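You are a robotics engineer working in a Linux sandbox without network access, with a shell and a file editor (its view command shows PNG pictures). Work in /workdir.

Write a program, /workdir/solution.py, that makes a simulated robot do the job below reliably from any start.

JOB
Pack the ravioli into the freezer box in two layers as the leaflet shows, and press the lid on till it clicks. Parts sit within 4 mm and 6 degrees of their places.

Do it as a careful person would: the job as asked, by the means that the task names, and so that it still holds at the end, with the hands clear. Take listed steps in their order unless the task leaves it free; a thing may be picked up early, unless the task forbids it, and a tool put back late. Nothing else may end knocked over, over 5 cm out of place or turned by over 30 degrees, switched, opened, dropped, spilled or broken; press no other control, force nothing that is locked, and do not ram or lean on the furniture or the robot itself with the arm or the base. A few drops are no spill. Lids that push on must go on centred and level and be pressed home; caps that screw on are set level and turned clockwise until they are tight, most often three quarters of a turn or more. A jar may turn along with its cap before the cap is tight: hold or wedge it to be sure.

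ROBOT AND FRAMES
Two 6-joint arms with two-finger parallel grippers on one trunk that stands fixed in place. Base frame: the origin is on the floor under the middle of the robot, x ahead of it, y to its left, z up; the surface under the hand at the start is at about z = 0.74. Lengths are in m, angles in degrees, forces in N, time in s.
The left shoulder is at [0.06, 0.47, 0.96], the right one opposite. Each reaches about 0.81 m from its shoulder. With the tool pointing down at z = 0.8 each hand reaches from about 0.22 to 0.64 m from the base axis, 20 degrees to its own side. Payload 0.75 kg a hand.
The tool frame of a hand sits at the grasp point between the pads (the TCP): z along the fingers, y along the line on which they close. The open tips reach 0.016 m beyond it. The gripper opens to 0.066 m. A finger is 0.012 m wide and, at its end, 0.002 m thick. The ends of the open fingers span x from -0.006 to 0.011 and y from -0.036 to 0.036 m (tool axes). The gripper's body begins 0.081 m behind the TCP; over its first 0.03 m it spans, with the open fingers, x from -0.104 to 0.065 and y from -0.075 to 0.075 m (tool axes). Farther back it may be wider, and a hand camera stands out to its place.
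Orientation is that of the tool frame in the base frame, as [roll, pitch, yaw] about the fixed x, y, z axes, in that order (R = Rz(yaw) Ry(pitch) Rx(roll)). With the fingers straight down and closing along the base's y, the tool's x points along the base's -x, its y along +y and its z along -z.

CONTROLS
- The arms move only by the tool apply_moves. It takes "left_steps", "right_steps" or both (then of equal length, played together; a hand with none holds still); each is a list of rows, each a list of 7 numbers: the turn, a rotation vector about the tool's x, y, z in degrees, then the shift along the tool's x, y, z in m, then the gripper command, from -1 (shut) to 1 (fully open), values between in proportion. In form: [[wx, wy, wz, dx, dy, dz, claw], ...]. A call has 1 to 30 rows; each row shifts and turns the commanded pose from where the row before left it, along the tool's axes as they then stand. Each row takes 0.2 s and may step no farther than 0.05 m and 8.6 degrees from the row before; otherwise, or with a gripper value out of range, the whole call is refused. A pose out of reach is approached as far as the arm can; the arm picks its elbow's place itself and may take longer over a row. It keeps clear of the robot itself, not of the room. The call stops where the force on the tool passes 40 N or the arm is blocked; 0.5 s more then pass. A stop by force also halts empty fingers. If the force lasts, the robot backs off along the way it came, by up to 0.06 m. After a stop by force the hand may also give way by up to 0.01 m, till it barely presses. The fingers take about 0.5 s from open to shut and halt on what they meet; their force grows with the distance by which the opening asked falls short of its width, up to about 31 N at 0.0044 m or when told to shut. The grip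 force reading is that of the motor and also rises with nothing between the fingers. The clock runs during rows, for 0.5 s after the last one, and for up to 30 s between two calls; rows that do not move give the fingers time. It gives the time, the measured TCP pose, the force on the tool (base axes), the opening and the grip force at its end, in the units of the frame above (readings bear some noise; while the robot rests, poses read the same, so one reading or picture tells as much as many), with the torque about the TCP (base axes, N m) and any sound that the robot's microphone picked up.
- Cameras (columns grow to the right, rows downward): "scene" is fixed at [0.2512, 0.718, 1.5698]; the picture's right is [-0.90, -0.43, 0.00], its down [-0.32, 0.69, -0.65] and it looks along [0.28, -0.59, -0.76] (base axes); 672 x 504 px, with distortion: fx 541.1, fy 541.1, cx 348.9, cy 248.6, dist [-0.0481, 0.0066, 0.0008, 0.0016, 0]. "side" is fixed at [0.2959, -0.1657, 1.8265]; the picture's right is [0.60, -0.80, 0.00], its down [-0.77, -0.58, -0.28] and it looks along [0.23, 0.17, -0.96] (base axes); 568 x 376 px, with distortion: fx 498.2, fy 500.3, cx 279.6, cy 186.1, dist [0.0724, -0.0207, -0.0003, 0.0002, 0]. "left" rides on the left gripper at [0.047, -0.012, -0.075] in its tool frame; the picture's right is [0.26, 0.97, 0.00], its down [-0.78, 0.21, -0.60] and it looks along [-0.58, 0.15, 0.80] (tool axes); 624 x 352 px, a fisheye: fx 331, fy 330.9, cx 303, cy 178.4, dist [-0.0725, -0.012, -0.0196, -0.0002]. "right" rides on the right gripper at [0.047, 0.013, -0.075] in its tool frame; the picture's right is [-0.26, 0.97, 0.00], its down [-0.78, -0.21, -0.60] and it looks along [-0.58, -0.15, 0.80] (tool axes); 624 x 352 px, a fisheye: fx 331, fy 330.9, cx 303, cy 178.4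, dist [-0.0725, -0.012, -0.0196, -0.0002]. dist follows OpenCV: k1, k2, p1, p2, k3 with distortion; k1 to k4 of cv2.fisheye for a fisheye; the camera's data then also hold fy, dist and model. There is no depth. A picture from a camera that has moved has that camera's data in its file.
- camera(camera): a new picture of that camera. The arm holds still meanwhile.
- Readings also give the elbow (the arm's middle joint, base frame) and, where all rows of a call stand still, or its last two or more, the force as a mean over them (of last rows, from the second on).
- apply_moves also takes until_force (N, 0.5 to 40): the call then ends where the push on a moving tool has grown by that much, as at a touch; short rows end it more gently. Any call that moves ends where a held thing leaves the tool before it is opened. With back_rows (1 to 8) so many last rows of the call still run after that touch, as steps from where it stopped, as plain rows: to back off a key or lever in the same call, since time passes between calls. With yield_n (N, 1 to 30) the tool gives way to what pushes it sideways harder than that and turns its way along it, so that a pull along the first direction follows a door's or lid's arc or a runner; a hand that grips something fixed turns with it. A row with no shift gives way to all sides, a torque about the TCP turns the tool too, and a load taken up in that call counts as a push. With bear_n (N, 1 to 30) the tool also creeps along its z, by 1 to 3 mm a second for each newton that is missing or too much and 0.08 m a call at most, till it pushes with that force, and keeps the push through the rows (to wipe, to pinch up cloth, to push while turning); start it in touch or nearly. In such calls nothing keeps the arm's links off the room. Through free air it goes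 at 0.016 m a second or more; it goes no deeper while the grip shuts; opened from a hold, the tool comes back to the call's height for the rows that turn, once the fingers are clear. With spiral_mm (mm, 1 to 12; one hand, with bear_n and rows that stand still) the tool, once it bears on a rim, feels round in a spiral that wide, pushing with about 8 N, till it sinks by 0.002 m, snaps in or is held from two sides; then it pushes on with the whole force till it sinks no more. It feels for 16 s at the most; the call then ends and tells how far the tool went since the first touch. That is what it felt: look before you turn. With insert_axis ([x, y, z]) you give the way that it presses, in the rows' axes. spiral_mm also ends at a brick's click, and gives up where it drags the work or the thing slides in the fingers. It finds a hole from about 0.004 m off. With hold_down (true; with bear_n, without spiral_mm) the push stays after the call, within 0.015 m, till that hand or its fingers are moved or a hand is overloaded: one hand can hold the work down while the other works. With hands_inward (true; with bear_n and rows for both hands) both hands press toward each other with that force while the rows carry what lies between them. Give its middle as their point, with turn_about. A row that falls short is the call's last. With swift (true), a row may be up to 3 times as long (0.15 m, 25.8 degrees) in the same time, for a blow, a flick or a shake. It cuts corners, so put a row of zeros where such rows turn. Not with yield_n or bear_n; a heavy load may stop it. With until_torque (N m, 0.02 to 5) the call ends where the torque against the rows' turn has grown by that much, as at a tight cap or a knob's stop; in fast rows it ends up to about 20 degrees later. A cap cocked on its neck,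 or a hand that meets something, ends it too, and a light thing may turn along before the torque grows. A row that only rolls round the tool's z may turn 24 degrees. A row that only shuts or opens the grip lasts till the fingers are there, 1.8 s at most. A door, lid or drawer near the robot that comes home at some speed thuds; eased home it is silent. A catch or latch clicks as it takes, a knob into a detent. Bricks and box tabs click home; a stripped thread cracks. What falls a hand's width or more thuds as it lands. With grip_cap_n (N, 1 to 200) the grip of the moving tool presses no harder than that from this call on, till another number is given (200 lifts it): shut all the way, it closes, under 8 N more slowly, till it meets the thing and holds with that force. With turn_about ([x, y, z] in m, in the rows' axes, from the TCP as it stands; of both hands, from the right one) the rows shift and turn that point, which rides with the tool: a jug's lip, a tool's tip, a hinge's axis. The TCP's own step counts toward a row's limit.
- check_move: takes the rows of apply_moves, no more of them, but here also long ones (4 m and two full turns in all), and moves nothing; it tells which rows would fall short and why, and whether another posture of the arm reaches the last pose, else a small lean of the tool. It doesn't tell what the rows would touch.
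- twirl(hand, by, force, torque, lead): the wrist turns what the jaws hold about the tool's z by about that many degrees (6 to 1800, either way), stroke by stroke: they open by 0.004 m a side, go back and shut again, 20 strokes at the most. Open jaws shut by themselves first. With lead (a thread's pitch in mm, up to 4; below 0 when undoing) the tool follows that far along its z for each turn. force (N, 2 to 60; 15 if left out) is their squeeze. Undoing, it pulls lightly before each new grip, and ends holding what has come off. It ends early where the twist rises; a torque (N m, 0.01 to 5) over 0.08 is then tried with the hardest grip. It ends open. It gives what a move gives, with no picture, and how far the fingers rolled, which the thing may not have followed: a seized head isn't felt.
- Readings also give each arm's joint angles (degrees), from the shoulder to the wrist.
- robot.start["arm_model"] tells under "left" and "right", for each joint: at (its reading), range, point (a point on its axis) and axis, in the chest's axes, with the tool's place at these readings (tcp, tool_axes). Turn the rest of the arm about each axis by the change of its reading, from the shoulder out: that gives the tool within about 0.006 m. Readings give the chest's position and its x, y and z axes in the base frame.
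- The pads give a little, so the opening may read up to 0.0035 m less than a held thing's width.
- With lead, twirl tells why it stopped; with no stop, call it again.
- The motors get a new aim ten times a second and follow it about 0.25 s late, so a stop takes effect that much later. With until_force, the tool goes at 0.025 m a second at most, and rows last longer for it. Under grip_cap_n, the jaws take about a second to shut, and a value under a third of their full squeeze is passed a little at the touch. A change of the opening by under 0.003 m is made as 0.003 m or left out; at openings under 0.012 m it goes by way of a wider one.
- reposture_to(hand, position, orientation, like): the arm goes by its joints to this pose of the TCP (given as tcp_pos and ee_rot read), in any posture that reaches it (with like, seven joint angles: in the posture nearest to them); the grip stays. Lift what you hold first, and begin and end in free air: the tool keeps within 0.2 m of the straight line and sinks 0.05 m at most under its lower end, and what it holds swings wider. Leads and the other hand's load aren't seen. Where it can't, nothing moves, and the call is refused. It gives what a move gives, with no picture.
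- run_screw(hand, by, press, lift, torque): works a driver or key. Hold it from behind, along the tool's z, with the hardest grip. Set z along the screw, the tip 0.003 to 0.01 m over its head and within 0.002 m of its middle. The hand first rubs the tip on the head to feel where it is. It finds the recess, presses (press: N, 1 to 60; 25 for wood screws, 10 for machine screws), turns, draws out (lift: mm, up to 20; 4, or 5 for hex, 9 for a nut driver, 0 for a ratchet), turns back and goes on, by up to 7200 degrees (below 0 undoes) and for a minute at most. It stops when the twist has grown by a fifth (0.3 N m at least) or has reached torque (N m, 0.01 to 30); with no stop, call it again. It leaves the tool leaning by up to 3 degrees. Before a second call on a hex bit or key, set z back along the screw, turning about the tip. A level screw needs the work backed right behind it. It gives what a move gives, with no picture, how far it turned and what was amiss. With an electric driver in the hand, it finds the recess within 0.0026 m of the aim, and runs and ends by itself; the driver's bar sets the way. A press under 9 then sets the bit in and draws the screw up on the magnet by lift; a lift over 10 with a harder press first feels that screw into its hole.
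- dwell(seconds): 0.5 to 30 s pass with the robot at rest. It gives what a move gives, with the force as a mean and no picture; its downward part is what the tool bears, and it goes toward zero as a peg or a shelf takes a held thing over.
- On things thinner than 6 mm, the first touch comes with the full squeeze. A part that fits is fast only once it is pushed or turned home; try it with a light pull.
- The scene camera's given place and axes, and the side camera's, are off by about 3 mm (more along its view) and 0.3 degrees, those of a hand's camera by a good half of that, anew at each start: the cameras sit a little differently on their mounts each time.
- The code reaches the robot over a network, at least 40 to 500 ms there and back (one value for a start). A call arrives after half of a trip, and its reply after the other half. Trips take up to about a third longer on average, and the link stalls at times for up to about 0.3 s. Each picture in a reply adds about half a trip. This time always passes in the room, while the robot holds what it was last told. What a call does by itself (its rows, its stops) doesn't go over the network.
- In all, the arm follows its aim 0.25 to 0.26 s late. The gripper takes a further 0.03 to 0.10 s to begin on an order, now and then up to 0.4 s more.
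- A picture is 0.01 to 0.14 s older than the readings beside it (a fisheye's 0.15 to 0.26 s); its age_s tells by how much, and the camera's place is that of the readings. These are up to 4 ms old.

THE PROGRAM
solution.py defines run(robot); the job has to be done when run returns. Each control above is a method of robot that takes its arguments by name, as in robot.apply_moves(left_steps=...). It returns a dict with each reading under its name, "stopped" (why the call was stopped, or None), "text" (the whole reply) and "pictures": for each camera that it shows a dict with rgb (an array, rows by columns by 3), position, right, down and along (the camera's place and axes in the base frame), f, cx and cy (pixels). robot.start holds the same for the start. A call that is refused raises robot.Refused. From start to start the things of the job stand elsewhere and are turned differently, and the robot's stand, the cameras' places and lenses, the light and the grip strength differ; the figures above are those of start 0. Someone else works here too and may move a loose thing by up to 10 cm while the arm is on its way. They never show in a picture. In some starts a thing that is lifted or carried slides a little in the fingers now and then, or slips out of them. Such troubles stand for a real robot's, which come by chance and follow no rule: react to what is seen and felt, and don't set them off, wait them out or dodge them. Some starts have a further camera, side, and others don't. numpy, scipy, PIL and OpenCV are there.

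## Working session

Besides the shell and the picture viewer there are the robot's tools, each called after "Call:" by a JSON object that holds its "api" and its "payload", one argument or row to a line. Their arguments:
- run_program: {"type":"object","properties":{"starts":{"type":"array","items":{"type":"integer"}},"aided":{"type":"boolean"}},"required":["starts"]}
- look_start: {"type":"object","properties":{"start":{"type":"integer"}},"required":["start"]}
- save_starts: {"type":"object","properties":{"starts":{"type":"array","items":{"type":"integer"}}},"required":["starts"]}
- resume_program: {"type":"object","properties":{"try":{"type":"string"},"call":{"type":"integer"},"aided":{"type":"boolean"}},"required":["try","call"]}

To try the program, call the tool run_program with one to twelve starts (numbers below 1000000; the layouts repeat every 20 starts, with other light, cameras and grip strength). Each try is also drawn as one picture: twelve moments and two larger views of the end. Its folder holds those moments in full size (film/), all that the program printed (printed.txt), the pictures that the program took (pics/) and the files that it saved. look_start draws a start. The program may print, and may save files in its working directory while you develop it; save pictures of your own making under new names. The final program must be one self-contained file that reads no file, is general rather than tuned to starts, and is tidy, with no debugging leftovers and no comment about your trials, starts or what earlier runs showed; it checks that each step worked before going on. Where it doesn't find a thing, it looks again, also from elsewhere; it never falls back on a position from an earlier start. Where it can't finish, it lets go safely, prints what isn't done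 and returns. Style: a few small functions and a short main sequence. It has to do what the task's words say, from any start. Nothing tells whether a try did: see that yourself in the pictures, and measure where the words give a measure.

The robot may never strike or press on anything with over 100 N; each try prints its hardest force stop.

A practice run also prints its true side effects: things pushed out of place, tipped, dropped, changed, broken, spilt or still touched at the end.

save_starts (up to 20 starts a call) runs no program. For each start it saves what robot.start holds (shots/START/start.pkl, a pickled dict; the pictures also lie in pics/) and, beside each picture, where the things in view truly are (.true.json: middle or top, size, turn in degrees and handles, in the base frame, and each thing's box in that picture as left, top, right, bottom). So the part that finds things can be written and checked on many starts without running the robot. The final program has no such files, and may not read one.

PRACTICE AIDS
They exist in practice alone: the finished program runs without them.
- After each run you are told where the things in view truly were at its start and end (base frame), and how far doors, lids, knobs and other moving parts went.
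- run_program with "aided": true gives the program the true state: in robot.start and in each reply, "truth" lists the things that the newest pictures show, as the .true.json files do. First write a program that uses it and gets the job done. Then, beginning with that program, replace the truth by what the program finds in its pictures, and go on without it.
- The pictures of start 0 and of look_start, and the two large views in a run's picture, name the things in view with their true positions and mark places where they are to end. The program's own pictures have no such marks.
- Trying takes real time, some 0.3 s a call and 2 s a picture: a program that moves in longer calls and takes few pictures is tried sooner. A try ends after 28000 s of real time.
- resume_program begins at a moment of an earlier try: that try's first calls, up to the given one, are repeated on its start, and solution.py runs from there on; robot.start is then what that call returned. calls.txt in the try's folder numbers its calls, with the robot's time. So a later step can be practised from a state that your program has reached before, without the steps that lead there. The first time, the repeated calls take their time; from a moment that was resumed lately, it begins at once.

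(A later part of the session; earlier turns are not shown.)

```bash
cd /workdir && ls && cat e7.py && cat src/f_main.py && diff <(cat old/src14/*.py) <(cat src/*.py)
```

```text
S.pkl
__pycache__
cam.py
chk.py
dev.py
e.py
e2.py
e3.py
e5.py
e6.py
e7.py
ed.py
end028.txt
end031.txt
end036.txt
end037.txt
fin.py
final.sh
head.txt
inj.py
kin.py
lay.py
mk.sh
mont.py
off.py
old
ov.py
ov2.py
pics
plot.py
probe238.py
runs
rv.py
seg.sh
sheet.py
shots
solution.py
src
start0
t1.py
t10.py
t11.py
t12.py
t13.py
t14.py
t15.py
t16.py
t17.py
t18.py
t19.py
t2.py
t20.py
t21.py
t22.py
t23.py
t24.py
t25.py
t26.py
t27.py
t28.py
t29.py
t3.py
t30.py
t31.py
t32.py
t33.py
t34.py
t35.py
t36.py
t37.py
t38.py
t39.py
t4.py
t40.py
t41.py
t42.py
t43.py
t44.py
t45.py
t46.py
t47.py
t48.py
t49.py
t5.py
t50.py
t51.py
t52.py
t53.py
t54.py
t55.py
t56.py
t57.py
t58.py
t59.py
t6.py
t60.py
t61.py
t62.py
t63.py
t64.py
t65.py
t7.py
t8.py
t9.py
tr.py
v
vis.py
x1.py
x2.py
x3.py
xlib.py
def wanted(name): return True
def run(robot):
    import pickle
    now=robot.start; robot.start=pickle.load(open('/workdir/shots/238/start.pkl','rb'))
    board=find_board(robot); arms=left,right=Arm(robot,'left',board),Arm(robot,'right',board)
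    for a in arms: a.take(now)
    box,steps=plan(*arms); box.put(frame((0.565,-0.25,BOARD_Z),92))
    step=[s for s in steps if s[0]=='shelf'][0]; ravioli,shelf=step[4],step[6]
    for r in ravioli: r.put(box.pose@r.place,right); r.span=0.06
    right.claw=-1; right.load=shelf; right.held=inv(hand_at((0,0,0.011),0,0))
    regroup(left,right,box)
    print(attempt(arms,box,*step[1:]))
# ---------------------------------------------------------------- the job

ATTEMPTS = 8  # at each step


def plan(left, right):
    """The box, and the steps in their order, each as (what it is, function, arguments).

    The places on the board only tell where the search for each thing begins.
    """
    def on_board(x, y):
        return right.board @ frame((x, y, 0), 90)

    def layer(height, length, width, middle, corners, fit_part, part):
        ravioli = [Part(RAVIOLI[corners if x else middle], stock(left), box, frame((x, y, height)), 0.3)
                   for x, y in product((0, length, -length), (-width, width))]
        return [*((raviolo.shape.name, pack_raviolo, left, right, raviolo) for raviolo in ravioli),
                (part.shape.name, cover, left, right, ravioli, fit_part, part)]

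    box = Thing(right, BOX, on_board(0.04, 0))
    lid = Part(LID, on_board(0.06, -0.26), box, frame(UP * LID_REST))
    shelf = Part(SHELF, on_board(-0.07, -0.26), box, frame(UP * SHELF_REST))
    dividers = [Part(LONG, on_board(-0.125, 0), box, frame(UP * FLOOR), 0.025),
                *(Part(SHORT, on_board(-0.08, side * 0.078), box, frame((side * 0.031, 0, FLOOR), 90), 0.025)
                  for side in (-1, 1))]
    return box, [("room for the hands", stand_by, left),
                 ("room for the box", park, right, lid),
                 ("box", bring_box, right, box),
                 *((divider.shape.name, fit_divider, right, divider) for divider in dividers),
                 *layer(FLOOR, 0.062, 0.032, "orange", "orange", fit_shelf, shelf),
                 *layer(SHELF_FLOOR, 0.0613, 0.0312, "pink", "green", close_lid, lid)]


def rise(arm):
    """Get a hand up and clear, and open it if it is empty."""
    height = max(CLEAR_Z - arm.pose[2, 3], 0.002)
    if arm.load:
        arm.move(raised(arm.pose, height), speed=0.05)
    elif arm.claw < 1 or height > 0.02:
        let_go(arm, 0.005, height)


def regroup(left, right, box):
    """After a trouble: get the hands out of each other's way, and see where the box is."""
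    rise(left)
    rise(right)
    if not left.load:
        stand_by(left)
    if right.load is not box:
        with suppress(Trouble):  # a fallen part may hide it
            find(right, box)


def attempt(arms, box, step, *arguments):
    """Do a step, starting it again after each trouble. Tells whether it got done."""
    for again in range(ATTEMPTS):
        try:
            if again:
                regroup(*arms, box)
            step(*arguments)
            return True
        except (Trouble, np.linalg.LinAlgError) as trouble:
            print(trouble)
    return False


def give_up(arm):
    """Put back what a hand holds, and get the hand clear."""
    with suppress(Trouble):
        if arm.load:
            set_down(arm, arm.load.pose)
    with suppress(Trouble):
        let_go(arm, 0.005)


def run(robot):
    board = find_board(robot)
    if board is None:
        print("Nothing is done: the board with the things was not found.")
        return
    arms = Arm(robot, "left", board), Arm(robot, "right", board)
    box, steps = plan(*arms)
    for index, (name, *step) in enumerate(steps):
        if wanted(name) and not attempt(arms, box, *step):
            for arm in arms:
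                give_up(arm)
            print("Not done:", ", ".join(name for name, *_ in steps[index:]))
            return
        mark(name)
        inbox()
    print("The box is packed and its lid has clicked.")


594c594
<         self.box, self.place, self.packed = box, place, False
---
>         self.box, self.place, self.packed, self.jolted = box, place, False, False
792,794c792,795
< def park_lid(arm, lid):
<     """Lay the lid on the table beside the board, which frees the wood in front of the right arm."""
<     rests = [arm.board @ frame((-0.03, -0.545, TABLE_Z - BOARD_Z), yaw) for yaw in (0, 180)]
---
> def park(arm, part):
>     """Lay the lid on the table beside the board, or the shelf at the board's front, out of the box's way."""
>     spot = frame((-0.03, -0.545, TABLE_Z - BOARD_Z)) if part.shape is LID else frame((-0.095, -0.295, 0), 90)
>     rests = [arm.board @ spot @ frame(yaw=yaw) for yaw in (0, 180)]
796,797c797,798
<         find(arm, lid)
<         pick(arm, lid, rib_grasps(0.014), rests)
---
>         find(arm, part)
>         pick(arm, part, rib_grasps(0.014), rests)
1057a1059,1072
> def cover(left, right, ravioli, fit_part, part):
>     """Fit the shelf or the lid over a layer. A miss may have jolted the layer, so that is then checked first."""
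>     if right.load is part:
>         for raviolo in ravioli:
>             raviolo.put(part.box.pose @ raviolo.place)
>             raviolo.jolted = True
>         park(right, part)
>     for raviolo in ravioli:
>         if raviolo.jolted:
>             pack_raviolo(left, right, raviolo)
>             raviolo.jolted = False
>     fit_part(right, part)
> 
> 
1071c1086
<     def layer(height, length, width, middle, corners):
---
>     def layer(height, length, width, middle, corners, fit_part, part):
1074c1089,1090
<         return [(raviolo.shape.name, pack_raviolo, left, right, raviolo) for raviolo in ravioli]
---
>         return [*((raviolo.shape.name, pack_raviolo, left, right, raviolo) for raviolo in ravioli),
>                 (part.shape.name, cover, left, right, ravioli, fit_part, part)]
1083c1099
<                  ("room for the box", park_lid, right, lid),
---
>                  ("room for the box", park, right, lid),
1086,1089c1102,1103
<                  *layer(FLOOR, 0.062, 0.032, "orange", "orange"),
<                  ("shelf", fit_shelf, right, shelf),
<                  *layer(SHELF_FLOOR, 0.0613, 0.0312, "pink", "green"),
<                  ("lid", close_lid, right, lid)]
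---
>                  *layer(FLOOR, 0.062, 0.032, "orange", "orange", fit_shelf, shelf),
>                  *layer(SHELF_FLOOR, 0.0613, 0.0312, "pink", "green", close_lid, lid)]
```

Call:
{"api": "resume_program", "payload": {
  "try": "037_start238",
  "call": 488
}}

```text
start 238: the program ran to its end; ended at 1278 s after 243 calls; force stops 0; side effects: none; picture: runs/040_start238/film.png
truly, at the start (base frame, m): freezer box middle [0.503, 0.071, 0.779], turned -98.0 degrees; long divider middle [0.35, 0.05, 0.763], turned -90.0 degrees; short divider middle [0.395, 0.128, 0.763], turned -90.0 degrees; short divider middle [0.395, -0.028, 0.763], turned -90.0 degrees; box shelf middle [0.397, -0.21, 0.765], turned -88.0 degrees; orange raviolo middle [0.35, 0.443, 0.761], turned 90.0 degrees; orange raviolo middle [0.484, 0.499, 0.757], turned 106.0 degrees; orange raviolo middle [0.594, 0.542, 0.749], turned 7.0 degrees; orange raviolo middle [0.566, 0.228, 0.761], turned -178.0 degrees; orange raviolo middle [0.301, 0.314, 0.756], turned 78.0 degrees; orange raviolo middle [0.673, 0.506, 0.749], turned -163.0 degrees; green raviolo middle [0.521, 0.314, 0.761], turned 112.0 degrees; pink raviolo middle [0.494, 0.22, 0.761], turned -166.0 degrees; green raviolo middle [0.62, 0.309, 0.761], turned 126.0 degrees; green raviolo middle [0.346, 0.201, 0.761], turned -1.0 degrees; pink raviolo middle [0.418, 0.478, 0.761], turned -5.0 degrees
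truly, at the end (base frame, m): freezer box middle [0.555, -0.251, 0.779], turned -87.0 degrees; box shelf middle [0.553, -0.251, 0.791], turned 93.0 degrees; orange raviolo middle [0.519, -0.189, 0.765], turned -24.0 degrees; orange raviolo middle [0.525, -0.315, 0.765], turned -106.0 degrees; orange raviolo middle [0.523, -0.252, 0.765], turned -120.0 degrees; green raviolo middle [0.521, 0.314, 0.761], turned 112.0 degrees; pink raviolo middle [0.494, 0.22, 0.761], turned -166.0 degrees; green raviolo middle [0.62, 0.309, 0.761], turned 126.0 degrees; green raviolo middle [0.346, 0.201, 0.761], turned 0.0 degrees; pink raviolo middle [0.418, 0.478, 0.761], turned -4.0 degrees; green raviolo middle [0.696, 0.41, 0.749], turned -38.0 degrees; freezer box lid middle [0.467, -0.501, 0.754], turned -3.0 degrees; ravioli packing board middle [0.475, 0.05, 0.748], turned -90.0 degrees; red tea towel middle [0.81, -0.473, 0.76], its own corners [[0.919, -0.397, 0.741], [0.866, -0.496, 0.741], [0.863, -0.508, 0.753], [0.723, -0.435, 0.746]], 22% lying open; freezer box leaflet middle [0.779, 0.051, 0.873], turned -90.0 degrees
[49]    !! call 49 stopped: stopped in row 4 (right hand): the held thing left the tool; the commanded pose is now the measured one
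[49] the orange raviolo slipped out of the fingers
[66]    !! call 66 stopped: stopped in row 4 (right hand): the held thing left the tool; the commanded pose is now the measured one
[66] the orange raviolo slipped out of the fingers
[83]    !! call 83 stopped: stopped in row 4 (right hand): the held thing left the tool; the commanded pose is now the measured one
[83] the orange raviolo slipped out of the fingers
[100]    !! call 100 stopped: stopped in row 4 (right hand): the held thing left the tool; the commanded pose is now the measured one
[100] the orange raviolo slipped out of the fingers
[117]    !! call 117 stopped: stopped in row 3 (right hand): the held thing left the tool; the commanded pose is now the measured one
[117] the orange raviolo slipped out of the fingers
[134]    !! call 134 stopped: stopped in row 4 (right hand): the held thing left the tool; the commanded pose is now the measured one
[134] the orange raviolo slipped out of the fingers
[243] True
[243] END clock 1277.4
```

```bash
cd /workdir && cat runs/040_start238/dev.txt | cut -c1-200 | head -150; sed -n '/^def pack_raviolo/,/^def fit_shelf/p' src/e_job.py
```

```text
      mv#1 r to [ 567.1 -247.1  855. ] hd -263.0 lean -2.3 roll -4.1 off [ -2.6  -1.3 -14. ] r[-0.6  1.4 -0.1] F[0.7, -0.3, -3.9] st 0.15
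      mv#2 l to [419.5 379.8 959. ] hd -14.1 lean -0.0 roll 0.0 off [-0.2  0.3 -2.5] r[-0.   0.2 -0.2] F[-2.6, 0.9, -0.9] st 0.00
      mv#3 r to [ 428.4 -506.6  912. ] hd -1.5 lean -0.0 roll 0.0 off [0.5 2.4 0.8] r[ 1.1 -0.8 -0.3] F[4.9, -0.8, -0.5] st 0.00
   hand#4 shelf sc 0.59 d[-0.1 -0.4 -0.8] r[ 0.1 -0.1 -0. ]
   hand#4 shelf sc 0.58 d[ 0.4 -0.5 -1. ] r[ 0.3 -0.2 -0. ]
   spot#4 box  [ 534.2 -237.9  751.9] t[-0. -0.] y96.9 [0.23, 0.24, 0.71, 0.68, 0.38, 0.56, 0.61, 0.22, 0.31, 0.3] inn[-24.6  -0.5 -12.6] v2.9  E[-0.2 -0.3 -0.1  2.4  1.9 -0.4]
      mv#5 r to [ 389.1 -249.1  782.2] hd -269.9 lean -0.1 roll 0.1 off [-1.  -5.3 -1. ] r[-1.3 -0.2  0.3] F[0.7, 0.9, 1.2] st 0.00
      mv#6 r to [ 389.1 -249.1  762.2] hd -269.9 lean -0.1 roll 0.1 off [2.6 1.2 1.2] r[ 0.2  0.1 -0.3] F[-3.3, -2.9, 3.5] st 0.00
   grip#7 right 0.0234 {} -> w 0.0235 F 0.1 at [ 392.2 -246.3  763.2] hd 89.9 lean 0.6 roll 0.3
      mv#8 r to [ 392.2 -246.3  823.2] hd 89.9 lean 0.6 roll 0.3 off [-1.6 -2.4  0.9] r[-0.3 -0.2 -0.2] F[0.6, 1.1, -1.6] st 0.00
   grip#9 right 0.0660 {} -> w 0.0658 F 0.1 at [ 391.1 -248.5  825.4] hd 89.7 lean 0.3 roll 0.2
      mv#10 r to [ 565.9 -234.   831.9] hd -178.1 lean -17.0 roll 0.0 off [-2.3  1.4 -4.9] r[-0.   0.7  0.2] F[0.1, 0.4, 1.7] st 0.77
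   spot#11 orange raviolo  [ 583.5 -235.2  755.9] t[-0.5 -0.3] y97.0 [0.71, 1.0] inn[20.5 -3.  -0.8] v0.5 
   spot#12 box  [ 546.2 -236.2  752. ] t[-0. -0.] y94.0 [0.79] inn[17.  -2.3  2.2] v0.6  E[ 0.1 -0.2  0.2  3.5  2.4  2.3]
   spot#12 orange raviolo  [ 583.5 -235.1  755.9] t[-0.7 -0.5] y97.4 [1.0] inn[ 0.  -0.1 -0. ] v0.4 
misfit orange raviolo [-1.6 -5.4 -0.1] t[-0.4  0.7] y3.4
      mv#13 r to [ 580.5 -234.2  822.1] hd -181.0 lean -17.0 roll 0.0 off [ 0.3 -1.4 -0.1] r[ 0.  -0.3 -0.1] F[-4.3, -3.1, 0.9] st 0.69
   spot#14 orange raviolo  [ 578.  -234.   754.9] t[-4.  -2.2] y97.1 [0.1, 1.0] inn[-5.5  1.2 -1.1] v0.5 
   grip#15 right 0.0400 {} -> w 0.0396 F 0.1 at [ 581.2 -234.9  822.6] hd -180.9 lean -17.3 roll -0.0
      mv#16 r to [ 574.9 -233.1  784. ] hd -181.3 lean -17.0 roll 0.0 off [-0.7 -1.4  0.2] r[-0.1 -0.  -0.1] F[1.3, 1.1, 1.1] st 0.67
   spot#17 orange raviolo  [ 579.  -233.8  755.3] t[-3.3 -1.3] y97.2 [0.96] inn[ 0.5 -0.1  0.4] v0.4 
      mv#18 r to [ 575.9 -232.9  766.4] hd -181.1 lean -17.0 roll 0.0 off [ 3.1 -0.5  3.7] r[ 0.2 -0.4 -0.2] F[-4.5, -2.7, 3.8] st 0.68
      mv#19 r to [ 575.9 -232.9  766.4] hd -181.1 lean -17.0 roll 0.0 off [ 1.7 -1.8  0.4] r[ 0.5 -0.2 -0.7] F[1.9, -1.0, 4.2] st 0.68
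      mv#20 r to [ 575.9 -232.9  766.4] hd -181.1 lean -17.0 roll 0.0 off [ 0.1 -2.7 -0.8] r[ 0.   0.2 -0.3] F[-3.9, -4.1, 2.8] st 0.68
      mv#21 r to [ 575.9 -232.9  766.4] hd -181.1 lean -17.0 roll 0.0 off [-0.8 -0.6 -0.8] r[-0.2  0.4 -0.1] F[-3.5, -3.4, 3.0] st 0.68
   grip#22 right 0.0000 {'grip_cap_n': 3} -> w 0.0312 F 3.4 at [ 573.5 -230.   764.7] hd -180.7 lean -16.6 roll 0.2
      mv#23 r to [ 573.5 -230.   794.7] hd -180.7 lean -16.6 roll 0.2 off [-3.6  1.  -5.4] r[-0.3  0.7  0.3] F[1.1, -0.3, -2.7] st 0.68
   hand#24 orange raviolo sc 0.69 d[-1.2 -0.5 -0.7] r[ 0.  -0.1 -0. ]
   hand#24 orange raviolo sc 0.77 d[-1.  -0.7 -1.8] r[ 0.1 -0.4 -0. ]
      mv#25 r to [ 573.8 -234.3  823.8] hd -181.0 lean -17.0 roll 0.0 off [-2.3 -1.1  0.1] r[-0.1  0.2 -0.1] F[5.5, 3.1, -2.6] st 0.68
   hand#26 orange raviolo sc 0.83 d[-0.1 -0.2  0. ] r[ 0. -0. -0.]
   hand#26 orange raviolo sc 0.86 d[-0.2 -0.4  0.4] r[ 0.1 -1.9 -0. ]
   spot#26 box  [ 546.8 -237.1  752.1] t[-0. -0.] y94.0 [0.76] inn[-0.3  1.4  0.4] v0.5  E[-0.2 -0.1  0.1  3.5  2.3  2.2]
      mv#27 r to [ 574.6 -235.5  789.9] hd -181.0 lean -17.0 roll 0.0 off [-0.3 -1.1  0.8] r[ 0.1 -0.1  0.1] F[-1.0, -0.1, 1.4] st 0.69
      mv#28 r to [ 574.6 -235.5  769.6] hd -181.0 lean -17.0 roll 0.0 off [4.2 0.7 3.3] r[ 0.1 -0.6 -0.2] F[-3.7, -2.5, 1.7] st 0.69
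      mv#29 r to [ 574.6 -235.5  769.6] hd -181.0 lean -17.0 roll 0.0 off [-0.7  0.9 -1.7] r[0.3 0.1 0.1] F[3.2, 1.1, -1.5] st 0.69
      mv#30 r to [ 574.6 -235.5  769.6] hd -181.0 lean -17.0 roll 0.0 off [-1.4  0.1 -1.7] r[0.1 0.3 0.1] F[0.7, 0.7, -2.5] st 0.69
      mv#31 r to [ 574.6 -235.5  769.6] hd -181.0 lean -17.0 roll 0.0 off [-0.9  0.1 -0.8] r[0.  0.2 0. ] F[1.0, 0.1, -3.1] st 0.69
at [0.2 0.9 3.6] t[-1.4  0. ] y3.4
   grip#32 right 0.0382 {} -> w 0.0382 F 0.0 at [ 574.7 -235.9  769.4] hd -181.1 lean -17.0 roll -0.0
      mv#33 r to [ 574.7 -235.9  834.4] hd -181.1 lean -17.0 roll -0.0 off [-2.1  1.  -2.2] r[-0.1  0.1  0.2] F[0.0, -0.2, -2.9] st 0.68
   grip#34 right 0.0660 {} -> w 0.066 F 0.0 at [ 572.4 -234.3  833.9] hd -181.1 lean -16.6 roll 0.0
   spot#35 box  [ 546.9 -237.4  752.1] t[-0. -0.] y94.0 [0.82] inn[-0.1  0.4  0.1] v0.5  E[-0.2 -0.1  0.1  3.4  2.3  2.2]
   spot#35 orange raviolo  [ 578.8 -233.7  755.8] t[-0. -0.] y97.9 [1.0] inn[ 0.7  1.2 -0.6] v0.5 
misfit orange raviolo [ 1.5 -0.1 -0.3] t[ 0. -0.] y3.9
      mv#37 r to [ 505.3 -240.7  832. ] hd 4.0 lean -17.0 roll -0.0 off [ 1.1 -1.2  0.5] r[ 0.1 -0.4  0.1] F[0.4, 0.4, 2.0] st 0.46
   spot#38 orange raviolo  [ 511.3 -239.7  755.9] t[0. 0.] y97.0 [1.0] inn[10.3  2.  -0.9] v0.5 
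   spot#39 box  [ 546.4 -237.7  752.1] t[-0. -0.] y94.1 [0.81] inn[-2.   1.   0.1] v0.7  E[-0.2 -0.3  0.3  3.3  2.4  2.3]
   spot#39 orange raviolo  [ 511.2 -239.7  755.7] t[0. 0.] y97.1 [1.0] inn[ 0.1 -0.  -0.4] v0.4 
misfit orange raviolo [ 0.5  3.3 -0.3] t[ 0. -0.] y3.0
      mv#40 r to [ 513.5 -239.9  822.1] hd 4.1 lean -17.0 roll -0.0 off [-0.   0.8  2.1] r[ 0.1  0.  -0. ] F[-6.9, -2.9, -0.4] st 0.61
   spot#41 orange raviolo  [ 511.2 -239.4  755.6] t[0. 0.] y96.8 [0.8] inn[ 1.  -1.1 -0.1] v0.4 
   grip#42 right 0.0400 {} -> w 0.0391 F 0.1 at [ 513.6 -237.5  823.6] hd 4.0 lean -17.0 roll -0.1
      mv#43 r to [ 513.5 -239.6  785. ] hd 3.8 lean -17.0 roll -0.0 off [-0.8 -0.1 -0.7] r[-0.1  0.1 -0.1] F[0.4, -0.5, 1.2] st 0.54
   spot#44 orange raviolo  [ 512.1 -239.4  755.5] t[0. 0.] y96.8 [0.94] inn[ 1.1 -0.7  0.3] v0.3 
      mv#45 r to [ 514.4 -239.6  766.8] hd 3.9 lean -17.0 roll -0.0 off [1.6 0.8 2.6] r[ 0.2 -0.5 -0.2] F[-5.1, -2.6, 1.3] st 0.54
      mv#46 r to [ 514.4 -239.6  766.8] hd 3.9 lean -17.0 roll -0.0 off [1.7 0.9 2.4] r[ 0.3 -0.5  0.2] F[-1.2, -0.7, 0.7] st 0.54
      mv#47 r to [ 514.4 -239.6  766.8] hd 3.9 lean -17.0 roll -0.0 off [ 0.2 -1.2  0.8] r[-0.3 -0.1  0.3] F[-2.0, 0.1, 2.2] st 0.54
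   grip#48 right 0.0000 {'grip_cap_n': 3} -> w 0.0312 F 2.6 at [ 514.4 -240.8  767.2] hd 4.2 lean -17.1 roll -0.3
   !! call 49 stopped: stopped in row 4 (right hand): the held thing left the tool; the commanded pose is now the measured one
the orange raviolo slipped out of the fingers
   grip#50 right 0.0170 {} -> w 0.0175 F 0.1 at [ 512.5 -241.5  787.5] hd 4.1 lean -17.7 roll -0.6
      mv#51 r to [ 512.5 -241.5  855.4] hd 4.1 lean -17.7 roll -0.6 off [ -4.1  -2.2 -14.8] r[-0.6  1.4  0.2] F[1.0, 1.3, -1.8] st 0.75
   grip#52 right 0.0660 {} -> w 0.066 F 0.0 at [ 511.  -242.1  847. ] hd 4.0 lean -18.5 roll -1.0
      mv#53 l to [419.5 379.8 959. ] hd -14.1 lean -0.0 roll 0.0 off [ 1.3 -0.1  4. ] r[-0.  -0.5 -0.2] F[1.3, -0.5, -1.1] st 0.00
      mv#54 r to [ 482.  -268.4  905. ] hd 25.5 lean -0.0 roll 0.0 off [-2.6 -1.6 -3.8] r[-0.5  0.4  0.2] F[5.5, 2.3, -0.2] st 0.00
   spot#55 box  [ 546.3 -237.3  752. ] t[-0. -0.] y94.2 [0.77, 0.77, 0.77, 0.47, 0.46, 0.29, 0.38, 0.31, 0.29, 0.55] inn[ 0.   0.4 -0. ] v0.8  E[ 0.1 -0.2  0.2  2.9  2.5  2.9]
      mv#56 r to [ 512.8 -240.4  832. ] hd 4.2 lean -17.0 roll -0.0 off [ 1.3 -0.2  2.3] r[-0.1  0.  -0.1] F[0.2, 0.4, 2.6] st 0.62
   spot#57 orange raviolo  [ 510.7 -243.4  754. ] t[3.6 1.4] y96.8 [0.98] inn[ 1.  -1.6 -2. ] v0.5 
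   spot#58 box  [ 545.8 -236.8  752. ] t[-0.  0.] y94.0 [0.81] inn[-0.5  0.5  0.1] v0.6  E[ 0.1 -0.3  0.3  2.9  2.4  2.8]
   spot#58 orange raviolo  [ 510.7 -243.4  754. ] t[4.6 2.1] y96.6 [0.98] inn[-0.  -0.   0.1] v0.4 
misfit orange raviolo [-4.1  3.5 -2. ] t[ 1.7 -4.8] y2.6
      mv#59 r to [ 513.  -240.4  822.1] hd 4.0 lean -17.0 roll -0.0 off [ 0.1 -0.3 -0.2] r[-0.1 -0.1 -0.4] F[0.8, -0.2, 0.9] st 0.59
   spot#60 orange raviolo  [ 510.7 -243.3  754.4] t[5.  1.8] y96.5 [0.95] inn[-0.   0.1  0.3] v0.4 
   grip#61 right 0.0400 {} -> w 0.0389 F 0.0 at [ 510.8 -240.8  818.6] hd 3.6 lean -17.4 roll -0.2
      mv#62 r to [ 512.9 -240.3  785.4] hd 3.9 lean -17.0 roll -0.0 off [2.1 0.2 3.2] r[ 0.5 -0.6  0.4] F[0.9, 0.6, 1.4] st 0.52
   spot#63 orange raviolo  [ 510.6 -243.4  755. ] t[4.7 1.3] y96.2 [0.86] inn[-0.  -0.1  0.7] v0.3 
      mv#64 r to [ 512.9 -240.3  768. ] hd 3.7 lean -17.0 roll -0.0 off [-1.3 -0.7  0.2] r[-0.4  0.4 -0. ] F[-3.3, -1.9, 0.9] st 0.50
   grip#65 right 0.0000 {'grip_cap_n': 3} -> w 0.0312 F 3.2 at [ 512.6 -240.9  767.8] hd 3.6 lean -17.1 roll -0.3
   !! call 66 stopped: stopped in row 4 (right hand): the held thing left the tool; the commanded pose is now the measured one
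the orange raviolo slipped out of the fingers
   grip#67 right 0.0220 {} -> w 0.0221 F 0.1 at [ 513.4 -240.3  793.1] hd 3.5 lean -17.0 roll -0.3
      mv#68 r to [ 513.4 -240.3  855.5] hd 3.5 lean -17.0 roll -0.3 off [ -5.3  -0.7 -14.4] r[-0.2  1.6  0.2] F[1.0, 0.5, -2.9] st 0.71
   grip#69 right 0.0660 {} -> w 0.0658 F 0.0 at [ 509.8 -240.2  846.8] hd 3.6 lean -18.1 roll -0.3
      mv#70 l to [419.5 379.8 959. ] hd -14.1 lean -0.0 roll 0.0 off [-2.3 -0.5 -7.6] r[0.1 0.9 0. ] F[0.9, 1.1, 0.6] st 0.00
      mv#71 r to [ 481.5 -267.7  905. ] hd 25.6 lean -0.0 roll 0.0 off [-1.3 -3.4 -4.2] r[-0.5  0.2  0.1] F[5.7, 1.3, -0.4] st 0.00
   spot#72 box  [ 545.9 -237.1  751.9] t[-0. -0.] y94.3 [0.85] inn[ 0.1 -0.3 -0.1] v0.8  E[ 0.1 -0.2  0.3  2.9  2.4  2.8]
      mv#73 r to [ 513.1 -239.9  831.9] hd 4.3 lean -17.0 roll -0.0 off [0.4 3.1 0.8] r[ 0.1 -0.1 -0.1] F[-0.6, 0.0, 2.0] st 0.63
   spot#74 orange raviolo  [ 509.7 -242.7  754.2] t[2.9 0.9] y95.9 [0.98] inn[-1.3 -2.  -1.8] v0.5 
   spot#75 box  [ 545.8 -236.7  752.1] t[-0.  0.] y94.1 [0.8] inn[-0.3  0.4  0.3] v0.5  E[ 0.1 -0.2  0.3  3.   2.4  2.8]
   spot#75 orange raviolo  [ 509.7 -242.7  754.3] t[4.1 1.1] y95.8 [0.99] inn[-0.  -0.1  0.1] v0.4 
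misfit orange raviolo [-3.4  4.5 -1.8] t[ 0.8 -4.2] y1.8
      mv#76 r to [ 512.5 -240.1  822.1] hd 4.1 lean -17.0 roll -0.0 off [0.  0.4 0.3] r[0.2 0.  0.1] F[0.0, 0.7, 1.8] st 0.59
   spot#77 orange raviolo  [ 509.7 -242.7  754.4] t[4.3 1.3] y95.7 [1.0] inn[0.1 0.  0.1] v0.4 
   grip#78 right 0.0400 {} -> w 0.0408 F 0.1 at [ 512.3 -241.4  819.7] hd 4.3 lean -17.3 roll -0.3
      mv#79 r to [ 512.6 -240.1  785.2] hd 4.0 lean -17.0 roll -0.0 off [0.9 1.7 5.4] r[ 0.5 -0.3 -0.2] F[1.3, 0.2, 1.3] st 0.52
   spot#80 orange raviolo  [ 509.7 -242.7  754.8] t[4.5 0.8] y95.6 [0.95] inn[0.  0.  0.5] v0.3 
      mv#81 r to [ 512.6 -240.1  767.6] hd 3.9 lean -17.0 roll -0.0 off [-0.5  0.   0.2] r[-0.3 -0.1 -0. ] F[0.6, 0.3, 2.3] st 0.50
   grip#82 right 0.0000 {'grip_cap_n': 3} -> w 0.0312 F 3.9 at [ 511.5 -240.8  767. ] hd 3.9 lean -17.2 roll -0.4
   !! call 83 stopped: stopped in row 4 (right hand): the held thing left the tool; the commanded pose is now the measured one
the orange raviolo slipped out of the fingers
   grip#84 right 0.0139 {} -> w 0.0139 F 0.0 at [ 512.9 -240.1  793. ] hd 3.9 lean -16.9 roll -0.3
      mv#85 r to [ 512.9 -240.1  855. ] hd 3.9 lean -16.9 roll -0.3 off [ -3.7  -1.4 -13.4] r[-0.6  1.3  0. ] F[0.6, 0.7, -2.7] st 0.70
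   grip#86 right 0.0660 {} -> w 0.0658 F 0.0 at [ 510.1 -239.9  847.2] hd 4.0 lean -17.9 roll -0.4
      mv#87 l to [419.5 379.8 959. ] hd -14.1 lean -0.0 roll 0.0 off [1.  1.1 5.8] r[-0.1 -0.6 -0.4] F[0.0, 0.0, -2.2] st 0.00
      mv#88 r to [ 481.5 -267.6  905. ] hd 25.6 lean -0.0 roll 0.0 off [-1.  -1.8 -3.6] r[-0.5  0.   0.1] F[5.9, 2.4, -0.5] st 0.00
   spot#89 box  [ 546.1 -237.   751.9] t[-0. -0.] y94.3 [0.88] inn[ 0.3 -0.4 -0.1] v0.8  E[ 0.1 -0.2  0.3  3.   2.4  2.8]
      mv#90 r to [ 513.3 -239.7  831.9] hd 4.3 lean -17.0 roll -0.0 off [-0.5  0.1  0.3] r[ 0.   0.1 -0.3] F[0.3, 0.6, 1.8] st 0.63
   spot#91 orange raviolo  [ 508.4 -243.   754.3] t[2.9 1.1] y95.7 [1.0] inn[-2.6 -2.8 -1.6] v0.5 
   spot#92 box  [ 545.9 -236.6  752.1] t[-0.  0.] y94.1 [0.81] inn[-0.3  0.5  0.2] v0.5  E[ 0.1 -0.3  0.3  3.   2.4  2.7]
   spot#92 orange raviolo  [ 508.4 -243.   754.3] t[3.7 0.8] y95.7 [1.0] inn[-0.  0. -0.] v0.4 
misfit orange raviolo [-3.7  5.8 -1.8] t[ 0.5 -3.8] y1.7
      mv#93 r to [ 511.2 -240.2  822.1] hd 4.1 lean -17.0 roll -0.0 off [ 0.1 -0.9 -2.3] r[-0.1  0.1 -0. ] F[4.4, 1.2, 0.1] st 0.56
   spot#94 orange raviolo  [ 508.3 -242.9  754.5] t[4.  0.7] y95.7 [0.98] inn[-0.1  0.2  0.2] v0.4 
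   grip#95 right 0.0400 {} -> w 0.0389 F 0.0 at [ 510.4 -240.9  818.7] hd 4.2 lean -17.2 roll -0.0
      mv#96 r to [ 511.1 -240.1  785.3] hd 4.0 lean -17.0 roll -0.0 off [1.9 0.6 4.6] r[ 0.1 -0.1 -0.2] F[0.3, -0.3, 1.7] st 0.49
   spot#97 orange raviolo  [ 508.3 -242.9  755. ] t[4.2 0.3] y95.7 [0.89] inn[0.  0.  0.5] v0.3 
      mv#98 r to [ 511.2 -240.1  767.7] hd 4.0 lean -17.0 roll -0.0 off [0.5 0.8 1.5] r[ 0.  -0.1 -0.1] F[-0.1, 0.6, 2.3] st 0.47
   grip#99 right 0.0000 {'grip_cap_n': 3} -> w 0.0283 F 4.0 at [ 511.7 -239.8  768.3] hd 4.2 lean -17.0 roll 0.1
   !! call 100 stopped: stopped in row 4 (right hand): the held thing left the tool; the commanded pose is now the measured one
the orange raviolo slipped out of the fingers
   grip#101 right 0.0050 {} -> w 0.006 F 0.0 at [ 512.9 -238.   791.6] hd 4.1 lean -16.7 roll 0.3
      mv#102 r to [ 512.9 -238.   855. ] hd 4.1 lean -16.7 roll 0.3 off [ -3.7  -0.2 -12.5] r[-0.4  1.5  0.1] F[1.4, 0.4, -2.6] st 0.69
   grip#103 right 0.0660 {} -> w 0.066 F 0.1 at [ 510.7 -237.8  847.6] hd 4.2 lean -17.9 roll 0.1
      mv#104 l to [419.5 379.8 959. ] hd -14.1 lean -0.0 roll 0.0 off [-1.  -0.2 -6.2] r[0.  1.  0.1] F[0.4, 0.8, 1.8] st 0.00
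      mv#105 r to [ 481.5 -267.5  905. ] hd 25.6 lean -0.0 roll 0.0 off [-1.1 -2.1 -4.6] r[-0.3 -0.  -0.1] F[5.4, 3.3, -0.2] st 0.00
   spot#106 box  [ 545.9 -236.7  752. ] t[ 0. -0.] y94.3 [0.86] inn[-0.  -0.1 -0.1] v0.8  E[ 0.1 -0.2  0.3  3.   2.4  2.7]
      mv#107 r to [ 512.6 -238.9  832. ] hd 4.3 lean -17.0 roll -0.0 off [-0.2  0.4  1.9] r[-0.1  0.2  0.1] F[1.1, 0.3, 1.4] st 0.63
   spot#108 orange raviolo  [ 507.5 -241.4  754.4] t[2.9 0.5] y96.0 [1.0] inn[-2.  -3.1 -1.5] v0.5 
   spot#109 box  [ 545.9 -236.4  752.1] t[-0.  0.] y94.1 [0.79] inn[-0.1  0.4  0.3] v0.6  E[ 0.1 -0.2  0.3  3.   2.3  2.7]
   spot#109 orange raviolo  [ 507.4 -241.4  754.5] t[3.6 0.3] y96.0 [1.0] inn[-0.1 -0.   0.1] v0.4 
misfit orange raviolo [-2.2  6.7 -1.6] t[ 0.  -3.7] y1.9
      mv#110 r to [ 510.3 -239.6  822.1] hd 4.1 lean -17.0 roll -0.0 off [-1.   1.3 -1.7] r[0.  0.5 0. ] F[9.1, 3.6, -1.5] st 0.55
   spot#111 orange raviolo  [ 507.5 -241.4  754.7] t[ 3.6 -0.1] y96.0 [1.0] inn[ 0.2 -0.   0.3] v0.4 
   grip#112 right 0.0400 {} -> w 0.0396 F 0.0 at [ 508.3 -239.2  821.8] hd 3.8 lean -17.2 roll 0.3
      mv#113 r to [ 510.4 -239.6  785.3] hd 4.1 lean -17.0 roll -0.0 off [ 1.5 -0.8  0. ] r[-0.2 -0.1  0. ] F[-3.2, -1.6, 1.5] st 0.48
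   spot#114 orange raviolo  [ 507.4 -241.4  755. ] t[3.8 0.5] y96.4 [0.87] inn[-0.2 -0.1  0.3] v0.3 
      mv#115 r to [ 510.3 -239.6  767.6] hd 4.5 lean -17.0 roll -0.0 off [0.4 0.9 0.5] r[ 0.2 -0.1 -0.2] F[-2.1, -0.5, 1.6] st 0.46
   grip#116 right 0.0000 {'grip_cap_n': 3} -> w 0.0314 F 1.8 at [ 510.6 -238.4  767. ] hd 4.6 lean -17.0 roll 0.2
   !! call 117 stopped: stopped in row 3 (right hand): the held thing left the tool; the commanded pose is now the measured one
the orange raviolo slipped out of the fingers
   grip#118 right 0.0165 {} -> w 0.0163 F 0.0 at [ 510.9 -238.5  786.9] hd 4.5 lean -17.2 roll 0.2
      mv#119 r to [ 510.9 -238.5  855.2] hd 4.5 lean -17.2 roll 0.2 off [ -3.9  -1.8 -13.2] r[-0.7  1.1  0.1] F[0.9, 1.1, -2.5] st 0.69
   grip#120 right 0.0660 {} -> w 0.0655 F 0.0 at [ 507.6 -238.8  846.5] hd 4.6 lean -18.1 roll 0.1
      mv#121 l to [419.5 379.8 959. ] hd -14.1 lean -0.0 roll 0.0 off [ 1.4 -0.   5.1] r[-0.  -0.9  0. ] F[-0.6, -0.4, -0.9] st 0.00
      mv#122 r to [ 481.5 -267.3  905. ] hd 25.7 lean -0.0 roll 0.0 off [-1.5 -2.5 -3.5] r[-0.5  0.1  0.3] F[5.2, 2.6, 0.3] st 0.00
   spot#123 box  [ 545.9 -236.6  751.9] t[-0. -0.] y94.3 [0.87] inn[-0.  -0.3 -0.2] v0.8  E[ 0.1 -0.2  0.3  3.   2.4  2.8]
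      mv#124 r to [ 510.6 -238.8  831.9] hd 4.3 lean -17.0 roll -0.0 off [2.1 2.2 1.6] r[ 0.  -0.2 -0.1] F[0.2, -0.2, 1.8] st 0.59
   spot#125 orange raviolo  [ 507.  -239.7  754. ] t[2.5 0.6] y96.7 [1.0] inn[-0.5 -1.5 -1.9] v0.5 
   spot#126 box  [ 546.1 -236.1  751.9] t[-0.  0.] y94.0 [0.75] inn[0.1 0.5 0.1] v0.6  E[ 0.1 -0.2  0.3  3.   2.4  2.7]
def pack_raviolo(left, right, raviolo):
    """Fetch a raviolo with the left hand, unless the right one has it within reach, and lay it."""
    def beyond():
        return not reaches(right, raviolo, dome_grasps(raviolo, [LEAN]))

    if not (left.load or right.load or beyond()):
        find(right, raviolo)
        if raviolo.inside(raviolo.pose):  # one picture of both tells best how it sits
            look_at(right, raviolo.box, raviolo)
        if raviolo.is_home():
            return
    if left.load or not right.load and beyond():
        survey(right, raviolo.box.pose)
        ferry(left, raviolo, relay_place(left, right))
        raviolo.put(raviolo.pose, right)
    lay_raviolo(right, raviolo)


def nestle(arm, place, side, depth):
    """Dip a corner of the held part past the box's rim, inside (side 1) or outside (-1), draw it against the walls
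    and level it. Gives the part's place as the walls have shown it, with the hand's pull on them eased."""
    corner = np.sign(apply(inv(place), arm.shoulder)) * (1, 1, 0)
    pivot, rim = corner * arm.load.shape.size / 2, RIM - arm.load.place[2, 3]

    def aim(height, pull, tilt):
        tilted = frame(pivot + side * pull * corner, R=turn(tilt * np.cross(UP, corner) * np.radians((7, 5, 0))))
        return raised(place @ tilted @ frame(-pivot), rim + height) @ inv(arm.held)

    arm.travel(aim(0.02, -0.004, 1))
    look(arm)
    arm.ease(aim(0.005, -0.004, 1), 0.002, 3)
    lower(arm, aim(-depth, -0.004, 1), until_force=12)
    lower(arm, aim(-depth, 0.002, 1), aim(-depth, 0.0055, 0), speed=0.008)
    return frame((*(arm.pose @ arm.held)[:2, 3], place[2, 3]), R=place[:3, :3]) @ frame(-0.0015 * side * corner)


def fit_shelf(arm, shelf):
```

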